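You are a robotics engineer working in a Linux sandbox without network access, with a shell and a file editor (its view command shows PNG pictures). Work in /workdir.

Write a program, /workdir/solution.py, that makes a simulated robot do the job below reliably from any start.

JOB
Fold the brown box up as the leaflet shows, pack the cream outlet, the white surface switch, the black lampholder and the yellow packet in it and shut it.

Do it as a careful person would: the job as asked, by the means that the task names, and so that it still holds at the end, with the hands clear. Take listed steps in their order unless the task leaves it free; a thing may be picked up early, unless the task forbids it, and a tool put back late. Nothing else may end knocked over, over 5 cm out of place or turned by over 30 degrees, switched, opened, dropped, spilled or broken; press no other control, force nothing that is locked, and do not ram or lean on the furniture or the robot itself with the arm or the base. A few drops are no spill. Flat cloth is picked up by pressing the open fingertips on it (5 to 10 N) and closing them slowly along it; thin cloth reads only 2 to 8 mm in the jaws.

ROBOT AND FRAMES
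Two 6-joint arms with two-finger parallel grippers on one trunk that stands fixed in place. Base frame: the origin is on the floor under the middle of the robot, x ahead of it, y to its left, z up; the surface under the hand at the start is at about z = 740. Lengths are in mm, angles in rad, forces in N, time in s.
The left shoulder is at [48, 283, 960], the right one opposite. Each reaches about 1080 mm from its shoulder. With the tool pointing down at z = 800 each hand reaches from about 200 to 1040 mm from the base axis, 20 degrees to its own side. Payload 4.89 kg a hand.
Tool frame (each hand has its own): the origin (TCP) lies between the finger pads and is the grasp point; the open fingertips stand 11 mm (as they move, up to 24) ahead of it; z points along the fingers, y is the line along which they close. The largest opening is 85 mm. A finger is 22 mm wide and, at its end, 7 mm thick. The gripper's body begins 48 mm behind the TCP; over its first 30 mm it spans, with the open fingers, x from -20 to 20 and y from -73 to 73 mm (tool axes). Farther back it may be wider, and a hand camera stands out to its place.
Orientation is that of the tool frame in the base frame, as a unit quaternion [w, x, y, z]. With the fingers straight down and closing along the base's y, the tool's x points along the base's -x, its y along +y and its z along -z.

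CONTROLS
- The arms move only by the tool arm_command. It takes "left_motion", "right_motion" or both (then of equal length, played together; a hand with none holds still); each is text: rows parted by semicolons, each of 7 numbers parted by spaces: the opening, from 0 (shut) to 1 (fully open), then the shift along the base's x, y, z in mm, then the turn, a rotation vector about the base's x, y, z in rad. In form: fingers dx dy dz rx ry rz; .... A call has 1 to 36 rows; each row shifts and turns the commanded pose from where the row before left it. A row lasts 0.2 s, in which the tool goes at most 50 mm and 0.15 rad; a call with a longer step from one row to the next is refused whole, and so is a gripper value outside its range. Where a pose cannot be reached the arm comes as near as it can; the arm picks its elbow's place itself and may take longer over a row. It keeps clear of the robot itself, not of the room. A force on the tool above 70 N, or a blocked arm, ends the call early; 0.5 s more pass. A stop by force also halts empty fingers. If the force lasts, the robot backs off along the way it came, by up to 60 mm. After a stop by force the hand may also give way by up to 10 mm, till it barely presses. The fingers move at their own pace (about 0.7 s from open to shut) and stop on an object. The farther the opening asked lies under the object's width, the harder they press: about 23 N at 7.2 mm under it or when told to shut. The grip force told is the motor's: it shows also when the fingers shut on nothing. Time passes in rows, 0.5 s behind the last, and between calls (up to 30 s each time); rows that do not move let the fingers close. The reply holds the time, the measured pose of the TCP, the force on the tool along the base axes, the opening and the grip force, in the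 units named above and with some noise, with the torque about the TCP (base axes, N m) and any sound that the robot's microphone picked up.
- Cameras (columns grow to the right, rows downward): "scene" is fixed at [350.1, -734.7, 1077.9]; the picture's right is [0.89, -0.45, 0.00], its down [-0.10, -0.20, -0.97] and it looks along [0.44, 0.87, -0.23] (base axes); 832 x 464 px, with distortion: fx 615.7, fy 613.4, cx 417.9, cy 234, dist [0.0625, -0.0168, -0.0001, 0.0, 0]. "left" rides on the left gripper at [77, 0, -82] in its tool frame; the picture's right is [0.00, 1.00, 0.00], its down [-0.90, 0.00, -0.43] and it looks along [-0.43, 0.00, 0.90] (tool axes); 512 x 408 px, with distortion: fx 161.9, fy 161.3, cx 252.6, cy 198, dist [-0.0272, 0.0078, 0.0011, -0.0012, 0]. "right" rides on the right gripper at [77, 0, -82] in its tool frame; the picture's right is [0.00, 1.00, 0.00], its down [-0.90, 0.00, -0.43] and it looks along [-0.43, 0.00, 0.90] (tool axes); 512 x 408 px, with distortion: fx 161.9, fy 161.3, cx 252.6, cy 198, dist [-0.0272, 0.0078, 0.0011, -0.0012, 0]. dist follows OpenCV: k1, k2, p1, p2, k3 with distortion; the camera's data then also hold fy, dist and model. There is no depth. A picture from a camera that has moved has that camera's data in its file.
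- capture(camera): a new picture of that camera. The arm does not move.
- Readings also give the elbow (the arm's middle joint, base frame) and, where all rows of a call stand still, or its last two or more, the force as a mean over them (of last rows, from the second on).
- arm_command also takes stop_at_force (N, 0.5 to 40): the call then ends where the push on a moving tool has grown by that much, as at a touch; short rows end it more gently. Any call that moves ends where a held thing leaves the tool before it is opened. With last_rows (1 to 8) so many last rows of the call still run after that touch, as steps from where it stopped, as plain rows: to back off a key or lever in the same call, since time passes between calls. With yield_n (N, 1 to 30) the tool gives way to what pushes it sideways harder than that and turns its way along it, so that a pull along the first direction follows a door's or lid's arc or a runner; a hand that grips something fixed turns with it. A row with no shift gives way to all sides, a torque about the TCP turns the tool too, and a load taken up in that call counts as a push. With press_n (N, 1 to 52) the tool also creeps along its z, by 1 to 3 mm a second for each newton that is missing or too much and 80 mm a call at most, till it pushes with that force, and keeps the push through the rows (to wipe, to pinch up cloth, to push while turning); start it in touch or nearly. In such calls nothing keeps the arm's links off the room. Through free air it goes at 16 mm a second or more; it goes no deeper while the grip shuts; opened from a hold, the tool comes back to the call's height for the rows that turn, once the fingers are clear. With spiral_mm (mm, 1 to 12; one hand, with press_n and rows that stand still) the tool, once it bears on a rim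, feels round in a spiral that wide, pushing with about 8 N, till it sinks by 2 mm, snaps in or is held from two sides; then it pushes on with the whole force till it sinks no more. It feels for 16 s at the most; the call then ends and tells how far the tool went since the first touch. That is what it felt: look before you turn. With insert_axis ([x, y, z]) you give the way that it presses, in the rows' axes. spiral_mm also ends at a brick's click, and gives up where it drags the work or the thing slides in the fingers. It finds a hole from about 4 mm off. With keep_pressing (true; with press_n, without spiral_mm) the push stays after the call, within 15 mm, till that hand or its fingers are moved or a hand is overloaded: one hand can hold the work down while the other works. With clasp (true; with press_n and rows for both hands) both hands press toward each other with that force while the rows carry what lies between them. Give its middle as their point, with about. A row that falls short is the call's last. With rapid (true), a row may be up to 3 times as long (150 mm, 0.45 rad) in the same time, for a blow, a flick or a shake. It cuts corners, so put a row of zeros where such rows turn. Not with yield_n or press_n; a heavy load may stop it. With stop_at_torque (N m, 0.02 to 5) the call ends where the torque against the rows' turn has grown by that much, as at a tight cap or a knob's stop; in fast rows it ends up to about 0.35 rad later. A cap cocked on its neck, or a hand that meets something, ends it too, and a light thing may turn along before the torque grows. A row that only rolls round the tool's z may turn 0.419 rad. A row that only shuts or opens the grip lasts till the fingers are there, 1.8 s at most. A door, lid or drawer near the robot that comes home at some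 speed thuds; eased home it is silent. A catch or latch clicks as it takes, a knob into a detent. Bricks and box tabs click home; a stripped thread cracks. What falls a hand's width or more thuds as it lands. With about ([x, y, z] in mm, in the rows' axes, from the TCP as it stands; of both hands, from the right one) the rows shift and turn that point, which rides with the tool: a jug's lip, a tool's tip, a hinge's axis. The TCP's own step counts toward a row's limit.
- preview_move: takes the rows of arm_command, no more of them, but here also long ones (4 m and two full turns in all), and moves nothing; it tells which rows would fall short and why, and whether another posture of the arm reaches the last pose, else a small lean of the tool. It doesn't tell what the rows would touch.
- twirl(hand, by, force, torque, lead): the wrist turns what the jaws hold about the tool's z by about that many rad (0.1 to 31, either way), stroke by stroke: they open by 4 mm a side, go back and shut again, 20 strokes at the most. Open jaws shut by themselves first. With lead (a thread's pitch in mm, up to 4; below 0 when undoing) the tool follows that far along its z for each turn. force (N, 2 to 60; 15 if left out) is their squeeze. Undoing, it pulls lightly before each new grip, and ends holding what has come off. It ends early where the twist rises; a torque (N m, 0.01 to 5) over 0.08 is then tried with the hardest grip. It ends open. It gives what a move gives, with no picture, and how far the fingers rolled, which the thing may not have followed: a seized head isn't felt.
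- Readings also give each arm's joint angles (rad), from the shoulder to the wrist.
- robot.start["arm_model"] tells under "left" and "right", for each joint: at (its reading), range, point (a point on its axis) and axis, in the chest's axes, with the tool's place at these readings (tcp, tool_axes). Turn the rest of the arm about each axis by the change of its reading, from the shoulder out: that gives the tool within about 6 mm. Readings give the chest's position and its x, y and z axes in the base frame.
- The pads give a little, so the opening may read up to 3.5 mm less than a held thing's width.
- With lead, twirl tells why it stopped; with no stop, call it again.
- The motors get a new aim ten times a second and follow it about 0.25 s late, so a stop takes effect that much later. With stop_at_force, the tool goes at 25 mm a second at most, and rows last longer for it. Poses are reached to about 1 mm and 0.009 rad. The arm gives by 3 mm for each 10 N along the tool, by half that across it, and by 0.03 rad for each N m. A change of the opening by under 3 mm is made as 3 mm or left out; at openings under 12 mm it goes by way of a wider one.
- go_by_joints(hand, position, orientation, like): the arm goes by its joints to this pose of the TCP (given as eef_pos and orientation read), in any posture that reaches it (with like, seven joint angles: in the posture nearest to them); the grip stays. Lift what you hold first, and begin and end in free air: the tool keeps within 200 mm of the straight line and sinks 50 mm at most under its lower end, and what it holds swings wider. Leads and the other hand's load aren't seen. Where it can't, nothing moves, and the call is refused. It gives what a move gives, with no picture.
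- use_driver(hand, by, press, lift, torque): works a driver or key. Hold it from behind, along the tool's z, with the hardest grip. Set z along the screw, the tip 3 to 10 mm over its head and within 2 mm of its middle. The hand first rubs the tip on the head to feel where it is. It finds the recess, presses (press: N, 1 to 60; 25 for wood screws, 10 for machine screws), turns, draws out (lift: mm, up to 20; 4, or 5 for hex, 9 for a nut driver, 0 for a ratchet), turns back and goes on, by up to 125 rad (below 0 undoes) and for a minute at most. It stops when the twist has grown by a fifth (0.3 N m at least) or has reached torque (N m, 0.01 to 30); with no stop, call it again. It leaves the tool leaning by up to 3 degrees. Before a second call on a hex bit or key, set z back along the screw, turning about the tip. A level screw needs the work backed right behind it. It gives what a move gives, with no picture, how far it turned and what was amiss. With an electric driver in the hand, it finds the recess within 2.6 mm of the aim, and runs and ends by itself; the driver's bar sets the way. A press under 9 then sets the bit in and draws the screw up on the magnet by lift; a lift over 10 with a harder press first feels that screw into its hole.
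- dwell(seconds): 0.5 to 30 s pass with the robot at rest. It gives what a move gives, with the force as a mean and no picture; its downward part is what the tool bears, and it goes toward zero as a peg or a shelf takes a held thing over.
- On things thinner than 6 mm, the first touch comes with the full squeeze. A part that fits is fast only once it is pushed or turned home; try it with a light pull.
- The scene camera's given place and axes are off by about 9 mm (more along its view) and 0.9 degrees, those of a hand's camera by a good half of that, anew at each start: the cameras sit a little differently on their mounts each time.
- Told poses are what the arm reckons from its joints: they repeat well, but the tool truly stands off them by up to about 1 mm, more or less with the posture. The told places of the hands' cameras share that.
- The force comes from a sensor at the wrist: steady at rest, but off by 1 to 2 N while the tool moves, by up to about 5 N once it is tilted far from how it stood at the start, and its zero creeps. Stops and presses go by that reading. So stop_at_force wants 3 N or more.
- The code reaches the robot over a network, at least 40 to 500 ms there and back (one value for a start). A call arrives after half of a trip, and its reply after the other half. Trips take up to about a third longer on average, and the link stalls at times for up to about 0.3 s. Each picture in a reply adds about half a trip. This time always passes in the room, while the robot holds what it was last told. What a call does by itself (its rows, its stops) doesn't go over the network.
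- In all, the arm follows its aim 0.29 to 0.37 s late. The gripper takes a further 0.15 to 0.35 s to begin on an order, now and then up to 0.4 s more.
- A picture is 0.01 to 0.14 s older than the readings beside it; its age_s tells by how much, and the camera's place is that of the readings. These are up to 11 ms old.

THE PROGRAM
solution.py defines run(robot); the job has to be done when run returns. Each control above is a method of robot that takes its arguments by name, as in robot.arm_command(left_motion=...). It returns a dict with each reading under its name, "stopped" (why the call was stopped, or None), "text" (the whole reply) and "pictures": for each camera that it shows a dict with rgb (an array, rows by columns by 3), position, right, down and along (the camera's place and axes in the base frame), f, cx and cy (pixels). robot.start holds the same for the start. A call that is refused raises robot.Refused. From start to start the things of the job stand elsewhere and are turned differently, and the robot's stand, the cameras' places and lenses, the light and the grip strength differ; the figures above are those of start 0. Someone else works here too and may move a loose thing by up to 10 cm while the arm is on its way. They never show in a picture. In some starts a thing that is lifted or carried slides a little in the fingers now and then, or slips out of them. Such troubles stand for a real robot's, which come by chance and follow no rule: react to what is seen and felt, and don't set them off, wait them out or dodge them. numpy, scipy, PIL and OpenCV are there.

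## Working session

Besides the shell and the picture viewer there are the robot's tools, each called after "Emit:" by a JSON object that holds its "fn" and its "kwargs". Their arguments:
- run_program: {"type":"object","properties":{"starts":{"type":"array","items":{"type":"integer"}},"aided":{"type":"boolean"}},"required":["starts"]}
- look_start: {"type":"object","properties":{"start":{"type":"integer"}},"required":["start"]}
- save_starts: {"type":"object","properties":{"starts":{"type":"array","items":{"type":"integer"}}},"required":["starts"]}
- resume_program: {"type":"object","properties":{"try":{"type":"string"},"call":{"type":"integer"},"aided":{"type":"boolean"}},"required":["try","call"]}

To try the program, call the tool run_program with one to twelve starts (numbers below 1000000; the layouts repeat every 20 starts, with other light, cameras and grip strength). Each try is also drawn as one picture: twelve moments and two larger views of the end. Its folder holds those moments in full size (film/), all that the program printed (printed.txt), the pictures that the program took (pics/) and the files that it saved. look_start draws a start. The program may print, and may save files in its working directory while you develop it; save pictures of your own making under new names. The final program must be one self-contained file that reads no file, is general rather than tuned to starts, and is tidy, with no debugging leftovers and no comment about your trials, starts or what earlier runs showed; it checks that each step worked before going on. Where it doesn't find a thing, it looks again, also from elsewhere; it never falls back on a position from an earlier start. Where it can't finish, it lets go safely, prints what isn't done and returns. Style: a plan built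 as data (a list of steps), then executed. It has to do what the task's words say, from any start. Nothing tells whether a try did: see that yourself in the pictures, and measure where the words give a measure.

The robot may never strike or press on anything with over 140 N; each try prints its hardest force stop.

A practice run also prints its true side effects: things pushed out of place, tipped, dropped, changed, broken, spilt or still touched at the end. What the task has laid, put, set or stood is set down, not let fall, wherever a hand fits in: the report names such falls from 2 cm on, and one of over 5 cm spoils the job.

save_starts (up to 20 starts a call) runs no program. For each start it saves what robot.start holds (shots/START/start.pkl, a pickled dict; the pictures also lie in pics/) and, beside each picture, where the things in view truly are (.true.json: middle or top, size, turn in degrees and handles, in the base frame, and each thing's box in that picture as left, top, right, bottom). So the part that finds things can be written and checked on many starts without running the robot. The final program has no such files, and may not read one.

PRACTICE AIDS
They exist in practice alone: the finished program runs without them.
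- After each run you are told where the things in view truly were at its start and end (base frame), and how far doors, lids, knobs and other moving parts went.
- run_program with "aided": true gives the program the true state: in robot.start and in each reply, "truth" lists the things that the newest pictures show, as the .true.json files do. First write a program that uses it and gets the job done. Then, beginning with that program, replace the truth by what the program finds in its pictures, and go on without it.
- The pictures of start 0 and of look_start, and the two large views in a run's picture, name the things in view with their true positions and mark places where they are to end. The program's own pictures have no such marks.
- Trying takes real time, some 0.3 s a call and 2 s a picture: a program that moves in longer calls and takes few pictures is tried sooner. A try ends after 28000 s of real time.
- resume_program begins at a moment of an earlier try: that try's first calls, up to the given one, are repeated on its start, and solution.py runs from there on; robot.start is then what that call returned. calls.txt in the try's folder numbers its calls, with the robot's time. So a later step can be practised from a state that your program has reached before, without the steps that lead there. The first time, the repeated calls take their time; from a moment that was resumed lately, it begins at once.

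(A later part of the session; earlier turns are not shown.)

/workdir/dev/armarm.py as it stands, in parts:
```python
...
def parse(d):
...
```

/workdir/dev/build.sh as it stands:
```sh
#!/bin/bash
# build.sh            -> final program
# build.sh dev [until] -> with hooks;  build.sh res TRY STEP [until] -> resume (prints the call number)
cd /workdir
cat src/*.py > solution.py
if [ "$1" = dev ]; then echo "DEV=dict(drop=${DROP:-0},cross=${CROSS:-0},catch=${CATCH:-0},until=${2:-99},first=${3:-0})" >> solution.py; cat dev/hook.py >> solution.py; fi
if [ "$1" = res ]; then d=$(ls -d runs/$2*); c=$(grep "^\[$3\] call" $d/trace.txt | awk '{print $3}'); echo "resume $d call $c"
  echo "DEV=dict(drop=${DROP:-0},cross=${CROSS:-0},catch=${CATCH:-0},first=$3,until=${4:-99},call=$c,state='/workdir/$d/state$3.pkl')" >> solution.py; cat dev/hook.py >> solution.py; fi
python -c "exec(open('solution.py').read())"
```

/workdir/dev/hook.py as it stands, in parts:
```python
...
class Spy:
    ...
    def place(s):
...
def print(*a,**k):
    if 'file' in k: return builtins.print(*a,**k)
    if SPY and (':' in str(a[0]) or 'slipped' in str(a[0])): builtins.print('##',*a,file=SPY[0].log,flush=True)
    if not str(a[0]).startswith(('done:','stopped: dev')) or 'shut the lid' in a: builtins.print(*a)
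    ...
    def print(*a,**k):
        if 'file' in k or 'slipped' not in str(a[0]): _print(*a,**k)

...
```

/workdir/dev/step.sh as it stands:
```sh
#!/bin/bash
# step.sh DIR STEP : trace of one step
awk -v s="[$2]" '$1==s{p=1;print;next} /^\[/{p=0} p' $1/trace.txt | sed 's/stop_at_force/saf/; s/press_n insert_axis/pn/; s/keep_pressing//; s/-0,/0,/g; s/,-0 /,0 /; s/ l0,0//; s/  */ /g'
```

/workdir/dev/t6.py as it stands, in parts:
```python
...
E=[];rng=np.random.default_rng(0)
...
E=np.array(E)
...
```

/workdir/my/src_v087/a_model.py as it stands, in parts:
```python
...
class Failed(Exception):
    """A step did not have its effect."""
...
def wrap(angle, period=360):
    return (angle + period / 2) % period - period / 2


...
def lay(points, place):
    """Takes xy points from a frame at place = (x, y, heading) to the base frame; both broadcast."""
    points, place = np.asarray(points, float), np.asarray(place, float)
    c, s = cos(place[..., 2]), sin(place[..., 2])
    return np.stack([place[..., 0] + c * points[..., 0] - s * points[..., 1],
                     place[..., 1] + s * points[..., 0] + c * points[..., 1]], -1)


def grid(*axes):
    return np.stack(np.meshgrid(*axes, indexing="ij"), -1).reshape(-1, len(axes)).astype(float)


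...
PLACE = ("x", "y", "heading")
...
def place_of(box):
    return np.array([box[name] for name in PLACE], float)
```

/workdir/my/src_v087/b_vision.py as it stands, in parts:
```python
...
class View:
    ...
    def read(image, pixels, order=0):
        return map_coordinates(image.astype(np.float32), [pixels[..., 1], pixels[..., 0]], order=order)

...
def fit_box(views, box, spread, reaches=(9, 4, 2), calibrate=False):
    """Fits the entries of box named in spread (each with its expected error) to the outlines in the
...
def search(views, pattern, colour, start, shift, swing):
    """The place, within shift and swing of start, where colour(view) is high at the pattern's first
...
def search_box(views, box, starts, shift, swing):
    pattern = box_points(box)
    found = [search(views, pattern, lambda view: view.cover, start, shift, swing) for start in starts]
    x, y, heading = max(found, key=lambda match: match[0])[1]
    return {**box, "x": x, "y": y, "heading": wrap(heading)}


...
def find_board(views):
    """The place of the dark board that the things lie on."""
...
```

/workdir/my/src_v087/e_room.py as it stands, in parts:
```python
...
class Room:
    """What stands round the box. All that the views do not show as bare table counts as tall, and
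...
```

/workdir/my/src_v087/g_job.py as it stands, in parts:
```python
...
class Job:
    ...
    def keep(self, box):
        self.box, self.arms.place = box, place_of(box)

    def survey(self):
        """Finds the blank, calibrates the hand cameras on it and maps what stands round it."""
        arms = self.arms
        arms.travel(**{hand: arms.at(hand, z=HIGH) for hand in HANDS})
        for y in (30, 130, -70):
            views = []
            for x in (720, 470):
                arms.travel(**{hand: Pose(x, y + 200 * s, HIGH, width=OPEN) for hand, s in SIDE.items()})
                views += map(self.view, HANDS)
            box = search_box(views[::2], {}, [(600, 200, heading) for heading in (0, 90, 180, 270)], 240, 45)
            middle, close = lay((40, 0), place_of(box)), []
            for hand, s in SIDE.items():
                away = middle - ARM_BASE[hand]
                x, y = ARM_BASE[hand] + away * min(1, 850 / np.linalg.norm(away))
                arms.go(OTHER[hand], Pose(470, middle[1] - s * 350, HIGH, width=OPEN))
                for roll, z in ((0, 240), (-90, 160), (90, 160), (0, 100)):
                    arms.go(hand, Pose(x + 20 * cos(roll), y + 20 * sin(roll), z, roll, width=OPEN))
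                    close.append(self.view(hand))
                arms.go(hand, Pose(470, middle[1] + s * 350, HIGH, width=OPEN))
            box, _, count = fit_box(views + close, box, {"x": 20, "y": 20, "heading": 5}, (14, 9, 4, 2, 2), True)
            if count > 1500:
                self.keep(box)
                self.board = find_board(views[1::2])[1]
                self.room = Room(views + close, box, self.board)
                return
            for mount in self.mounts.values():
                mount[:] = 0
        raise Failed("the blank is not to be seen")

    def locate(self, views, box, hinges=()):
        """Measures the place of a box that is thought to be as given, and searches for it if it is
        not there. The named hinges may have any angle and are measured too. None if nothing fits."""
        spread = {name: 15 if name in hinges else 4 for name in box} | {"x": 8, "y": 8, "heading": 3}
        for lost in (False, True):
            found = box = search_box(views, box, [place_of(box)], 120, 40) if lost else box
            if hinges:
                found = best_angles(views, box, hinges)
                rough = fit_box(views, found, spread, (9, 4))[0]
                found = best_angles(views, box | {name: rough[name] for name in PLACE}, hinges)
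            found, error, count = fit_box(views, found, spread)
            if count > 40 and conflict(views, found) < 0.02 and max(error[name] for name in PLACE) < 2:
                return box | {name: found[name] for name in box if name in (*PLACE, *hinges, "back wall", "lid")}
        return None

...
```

```bash
cd /workdir && python - <<'E'
p='src/g_job.py'; s=open(p).read()
a=s.index('            box, _, count = fit_box(views + close'); b=s.index('    def locate(')
s=s[:a]+'''            if self.calibrate(views + close, place):
                self.board = find_board(views[1::2])[1]
                self.room = Room(views + close, self.box, self.board)
                return
        raise Failed("the blank is not to be seen")

    def calibrate(self, views, place):
        """Fits the blank and the cameras' mounts to the views. Returns whether that worked.
        At a glance the blank looks the same end for end, so both ways round are tried."""
        for start in (place, (*lay((138, 0), place), wrap(place[2] + 180))):
            box, _, count = fit_box(views, dict(zip(PLACE, start)), {"x": 20, "y": 20, "heading": 5},
                                    (14, 9, 4, 2, 2), calibrate=True)
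            if count > 1700:
                self.keep(box)
                return True
            for mount in self.mounts.values():
                mount[:] = 0
        return False

'''+s[b:]
s=s.replace('''            box = search_box(views[::2], {}, [(600, 200, heading) for heading in (0, 90, 180, 270)], 240, 45)
            middle, close = lay((40, 0), place_of(box)), []
''','''            place = place_of(search_box(views[::2], {}, grid([600], [200], [0, 90, 180, 270]), 240, 45))
            middle, close = lay((40, 0), place), []
''')
open(p,'w').write(s)
E
dev/build.sh; cat > dev/audit.py <<'E'
import glob,re,collections,numpy as np
A=collections.defaultdict(list); C=collections.defaultdict(list); N=collections.Counter(); E=collections.defaultdict(list); RET=collections.defaultdict(list); MV=collections.defaultdict(list)
for f in sorted(sum([glob.glob(f'runs/{t}_*/trace.txt') for t in ('067','069','078','079','087')],[])):
    st=-1; k=f.split('/')[1][-3:]; cnt=collections.Counter()
    for l in open(f):
        m=re.match(r'\[(\d+)\]',l)
        if m: st=int(m[1])
        if 'locate none' in l: N[st,k]+=1
        if l.startswith('##') and 'done' not in l and st<12 or l.startswith('## shut'): RET[st].append(k+l.split(':')[1].strip()[3:22])
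        if ' at [' in l:
            C[st].append(float(re.search(r' c(0\.\d+)',l)[1]))
            m=re.search(r'err \[(.*?)\]',l)
            if m: E[st].append(np.abs(np.array(m[1].split(),float)))
            for n,v,t in re.findall(r' ([A-Za-z]+)(-?\d+)/(-?\d+)',l): A[st,n].append((int(v),int(t),k))
want={0:['Rs'],1:['Ls'],2:['Lf','Lb','Ls'],3:['Rf','Rb','Rs'],4:['F','T'],5:['F'],6:['B'],7:['B'],8:['fl'],9:['Lw'],10:['Rw'],11:['B'],16:['B','lid']}
for st in range(17):
    o=f'{st} conflict {np.sort(C[st])[-3:]} err {np.max(E[st],0)}'
    for n in want.get(st,[]):
        a=np.array([x[:2] for x in A[st,n]]); o+=f' {n}: n{len(a)} seen {np.sort(a[:,0])[[0,1,-2,-1]]} true {np.sort(a[:,1])[[0,1,-2,-1]]}'
    print(o,RET[st])
print(N)
E
python dev/audit.py
```

```text
0 conflict [0.001 0.001 0.002] err [1.7 1.6 0.4] Rs: n39 seen [77 77 80 80] true [77 77 80 80] []
1 conflict [0.001 0.001 0.001] err [1.5 1.8 0.4] Ls: n39 seen [80 80 81 81] true [79 79 80 80] []
2 conflict [0.001 0.001 0.001] err [1.2 1.9 0.3] Lf: n43 seen [84 85 93 94] true [86 86 93 93] Lb: n43 seen [-1 -1 91 92] true [-1 -1 90 90] Ls: n35 seen [74 75 82 82] true [74 74 80 81] ['328ething lies beside ', '328ething lies beside ', '328ething lies beside ', '328ething lies beside ', '328ething lies beside ', '328does not work']
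3 conflict [0.001 0.001 0.002] err [1.3 1.4 0.6] Rf: n39 seen [ 88  88  98 101] true [87 87 90 92] Rb: n39 seen [87 88 91 94] true [87 87 90 94] Rs: n32 seen [71 78 81 81] true [70 70 80 80] ['314pped in row 3 (left', '330pped in row 3 (left']
4 conflict [0.    0.001 0.001] err [1.9 1.3 0.5] F: n39 seen [25 35 45 45] true [25 35 45 45] T: n39 seen [37 40 49 50] true [40 40 46 47] []
5 conflict [0.001 0.001 0.04 ] err [2.2 1.4 0.5] F: n70 seen [36 40 99 99] true [35 40 89 89] ['314 inner wall jams in', '328and does not get to', '328and does not get to', '328and does not get to']
6 conflict [0.001 0.001 0.001] err [2.2 1.4 0.4] B: n2 seen [-2  0 -2  0] true [0 0 0 0] []
7 conflict [0.    0.    0.001] err [1.8 1.7 0.5] B: n35 seen [1 1 3 3] true [2 2 2 2] []
8 conflict [0. 0. 0.] err [1.7 2.2 0.6] fl: n38 seen [23 61 70 70] true [24 60 69 69] []
9 conflict [0.001 0.001 0.002] err [2.3 1.8 0.5] Lw: n39 seen [ 1  7 95 95] true [ 0  7 94 95] []
10 conflict [0.001 0.001 0.001] err [1.9 2.  0.6] Rw: n37 seen [90 91 94 95] true [90 91 94 94] []Traceback (most recent call last):
  File "/workdir/dev/audit.py", line 19, in <module>
    a=np.array([x[:2] for x in A[st,n]]); o+=f' {n}: n{len(a)} seen {np.sort(a[:,0])[[0,1,-2,-1]]} true {np.sort(a[:,1])[[0,1,-2,-1]]}'
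                                                                             ~^^^^^
IndexError: too many indices for array: array is 1-dimensional, but 2 were indexed
```

```bash
cd /workdir && cat dev/build.sh && dev/build.sh && awk 'length>120' solution.py | head; wc solution.py; python -c "import ast;ast.parse(open('solution.py').read())"; grep -n -i "pickle\|trace\|open(" solution.py | head
```

```text
#!/bin/bash
# build.sh            -> final program
# build.sh dev [until] -> with hooks;  build.sh res TRY STEP [until] -> resume (prints the call number)
cd /workdir
cat src/*.py > solution.py
if [ "$1" = dev ]; then echo "DEV=dict(drop=${DROP:-0},cross=${CROSS:-0},catch=${CATCH:-0},until=${2:-99},first=${3:-0})" >> solution.py; cat dev/hook.py >> solution.py; fi
if [ "$1" = res ]; then d=$(ls -d runs/$2*); c=$(grep "^\[$3\] call" $d/trace.txt | awk '{print $3}'); echo "resume $d call $c"
  echo "DEV=dict(drop=${DROP:-0},cross=${CROSS:-0},catch=${CATCH:-0},first=$3,until=${4:-99},call=$c,state='/workdir/$d/state$3.pkl')" >> solution.py; cat dev/hook.py >> solution.py; fi
python -c "exec(open('solution.py').read())"
 1403  8713 69056 solution.py
```

```bash
cd /workdir && dev/step.sh runs/087_start457 5 | cut -c1-220 | head -70
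```

```text
[5] call 219 520s margin 8
220 521s l(-13,119,129.8 r0 w0) f[0,0,0] 
221 523s l(55,120,130.2 r0 w0) f[0,0,0] 
222 524s r(-13,-120,130.0 r0 w0) f[0,0,0] 
223 526s r(56,-120,130.1 r-0 w0) f[-1,0,0] 
226 528s l(-11,80,130.4 r0 w0) f[0,1,0] r(-10,-79,130.3 r-0 l0,0 w0) f[1,0,0] 
 228 at [509.8 168.5 11.1] moved [-0.2 -0. -0. ] err [-0.4 -0.5 0.1] F45/45 T44/41 c0.000 4s
229 537s l(46,130,130.7 r-90 l-10,0 w42) f[0,0,0] r(46,-120,129.7 r135 w30) f[-1,0,-1] 
230 538s r(45,-30,130.2 r135 w30) f[0,0,0] 
231 540s r(46,-31,65.0 r135 w30) f[0,-1,0] 
232 543s saf r(45,-30,12.1 r135 w30) f[0,0,0] 
233 545s saf r(44,-30,3.2 r135 w30) f[0,0,1] STOP
234 547s pn r(44,-29,2.4 r135 w32) f[-6,-4,35] 
235 550s l(-169,130,130.4 r-90 l-10,0 w42) f[0,1,0] [r36] 
236 552s l(-168,29,130.4 r-90 l-10,0 w42) f[1,0,0] [r36] 
 238 at [510.4 169. 11.1] moved [0.6 0.5 0. ] err [-0.2 -0.4 0.1] c0.000 1s
239 554s l(-170,31,113.2 r-90 l-10,0 w42) f[1,0,1] [r36] 
240 555s l(-169,30,62.1 r-90 l-10,0 w42) f[1,0,1] [r36] 
241 560s l(-82,30,57.3 r-90 l-30,0 w42) f[-1,1,1] [r36] F89 T50 Lf96 Rf95 
242 562s l(-62,30,48.8 r-90 l-31,0 w56) f[0,2,6] [r35] F92 I21 Ls82 Rs82 Lf100 Rf99 
243 564s l(-61,30,40.3 r-90 l-28,0 w56) f[1,1,7] [r35] T68 Ls86 Rs86 
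244 566s l(-61,30,36.6 r-90 l-25,0 w54) f[1,2,9] [r35] T75 I24 Ls88 Rs88 
245 568s l(-64,29,26.9 r-90 l-20,0 w47) f[1,0,4] [r35] T95 I20 Ls90 Rs90 Lf93 Rf93 
246 570s l(-63,29,25.4 r-90 l-17,0 w44) f[1,1,4] [r35] F90 T97 I22 Lf92 Rf92 
247 572s l(-64,30,24.1 r-90 l-13,0 w40) f[2,0,5] [r35] I29 
248 575s l(-66,29,23.2 r-90 l-7,0 w33) f[0,0,2] [r35] I39 Lf90 Rf90 STOP
249 576s l(-69,30,20.4 r-90 l-6,0 w32) f[4,-1,3] [r35] I46 
250 578s l(-70,30,20.6 r-90 w27) f[3,0,2] [r35] I52 STOP
251 579s l(-71,30,20.4 r-90 w27) f[3,2,3] [r36] 
252 582s l(-70,29,7.6 r-90 w30) f[2,0,3] [r35] I59 
253 584s l(-70,30,6.9 r-90 w26) f[8,-1,1] [r35] I62 
254 586s l(-76,30,8.1 r-90 w12) f[-7,2,5] [r34] T70 I107 Ls88 Rs88 STOP
255 587s l(-73,30,6.6 r-90 w18) f[-2,0,0] [r35] 
256 589s l(-76,30,7.0 r-90 w12) f[-1,0,-1] [r34] 
257 591s l(-77,30,6.6 r-90 w10) f[3,2,0] [r34] T71 I109 
258 593s l(-76,30,7.0 r-90 w22) f[0,0,0] [r34] T76 I103 
259 595s l(-79,30,115.0 r-90 w22) f[0,0,0] [r34] 
260 597s l(-77,30,114.8 r-90 w0) f[0,0,0] [r34] 
261 600s saf l(-78,30,62.4 r-90 w0) f[0,0,0] [r34] 
262 602s saf l(-79,30,52.8 r-90 w0) f[0,0,1] [r34] T81 I98 STOP
 262> heard: click, click
263 604s pn l(-77,30,51.4 r-90 w0) f[-5,4,29] [r34] T84 I95 
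264 606s l(-78,30,119.2 r-90 w0) f[0,0,0] [r34] 
265 607s l(-78,30,129.8 r-90 w0) f[0,0,0] [r35] 
266 609s l(-77,120,130.5 r-90 w0) f[0,0,0] [r34] 
267 612s l(55,119,130.6 r-0 w0) f[-1,1,0] [r34] 
268 613s r(43,-30,83.2 r135 w30) f[0,0,0] STOP
269 614s r(45,-29,129.7 r135 w30) f[1,-1,-1] 
270 616s r(45,-120,129.7 r135 w30) f[0,1,1] 
271 622s r(55,-120,130.4 r0 w0) f[0,-1,0] 
274 623s l(-10,80,130.0 r0 w0) f[0,0,0] r(-10,-80,129.5 r-0 l0,0 w0) f[0,1,1] 
 276 at [510.5 170. 11. ] moved [ 0.1 1.1 -0.1] err [-1.7 -0.6 0. ] F92/89 T90/84 c0.000 2s
## done: roll in the inner wall
277 627s seconds l(-11,79,129.9 r0 w0) f[0,0,0] r(-10,-81,129.5 r-0 l0,0 w0) f[0,1,1] 
```

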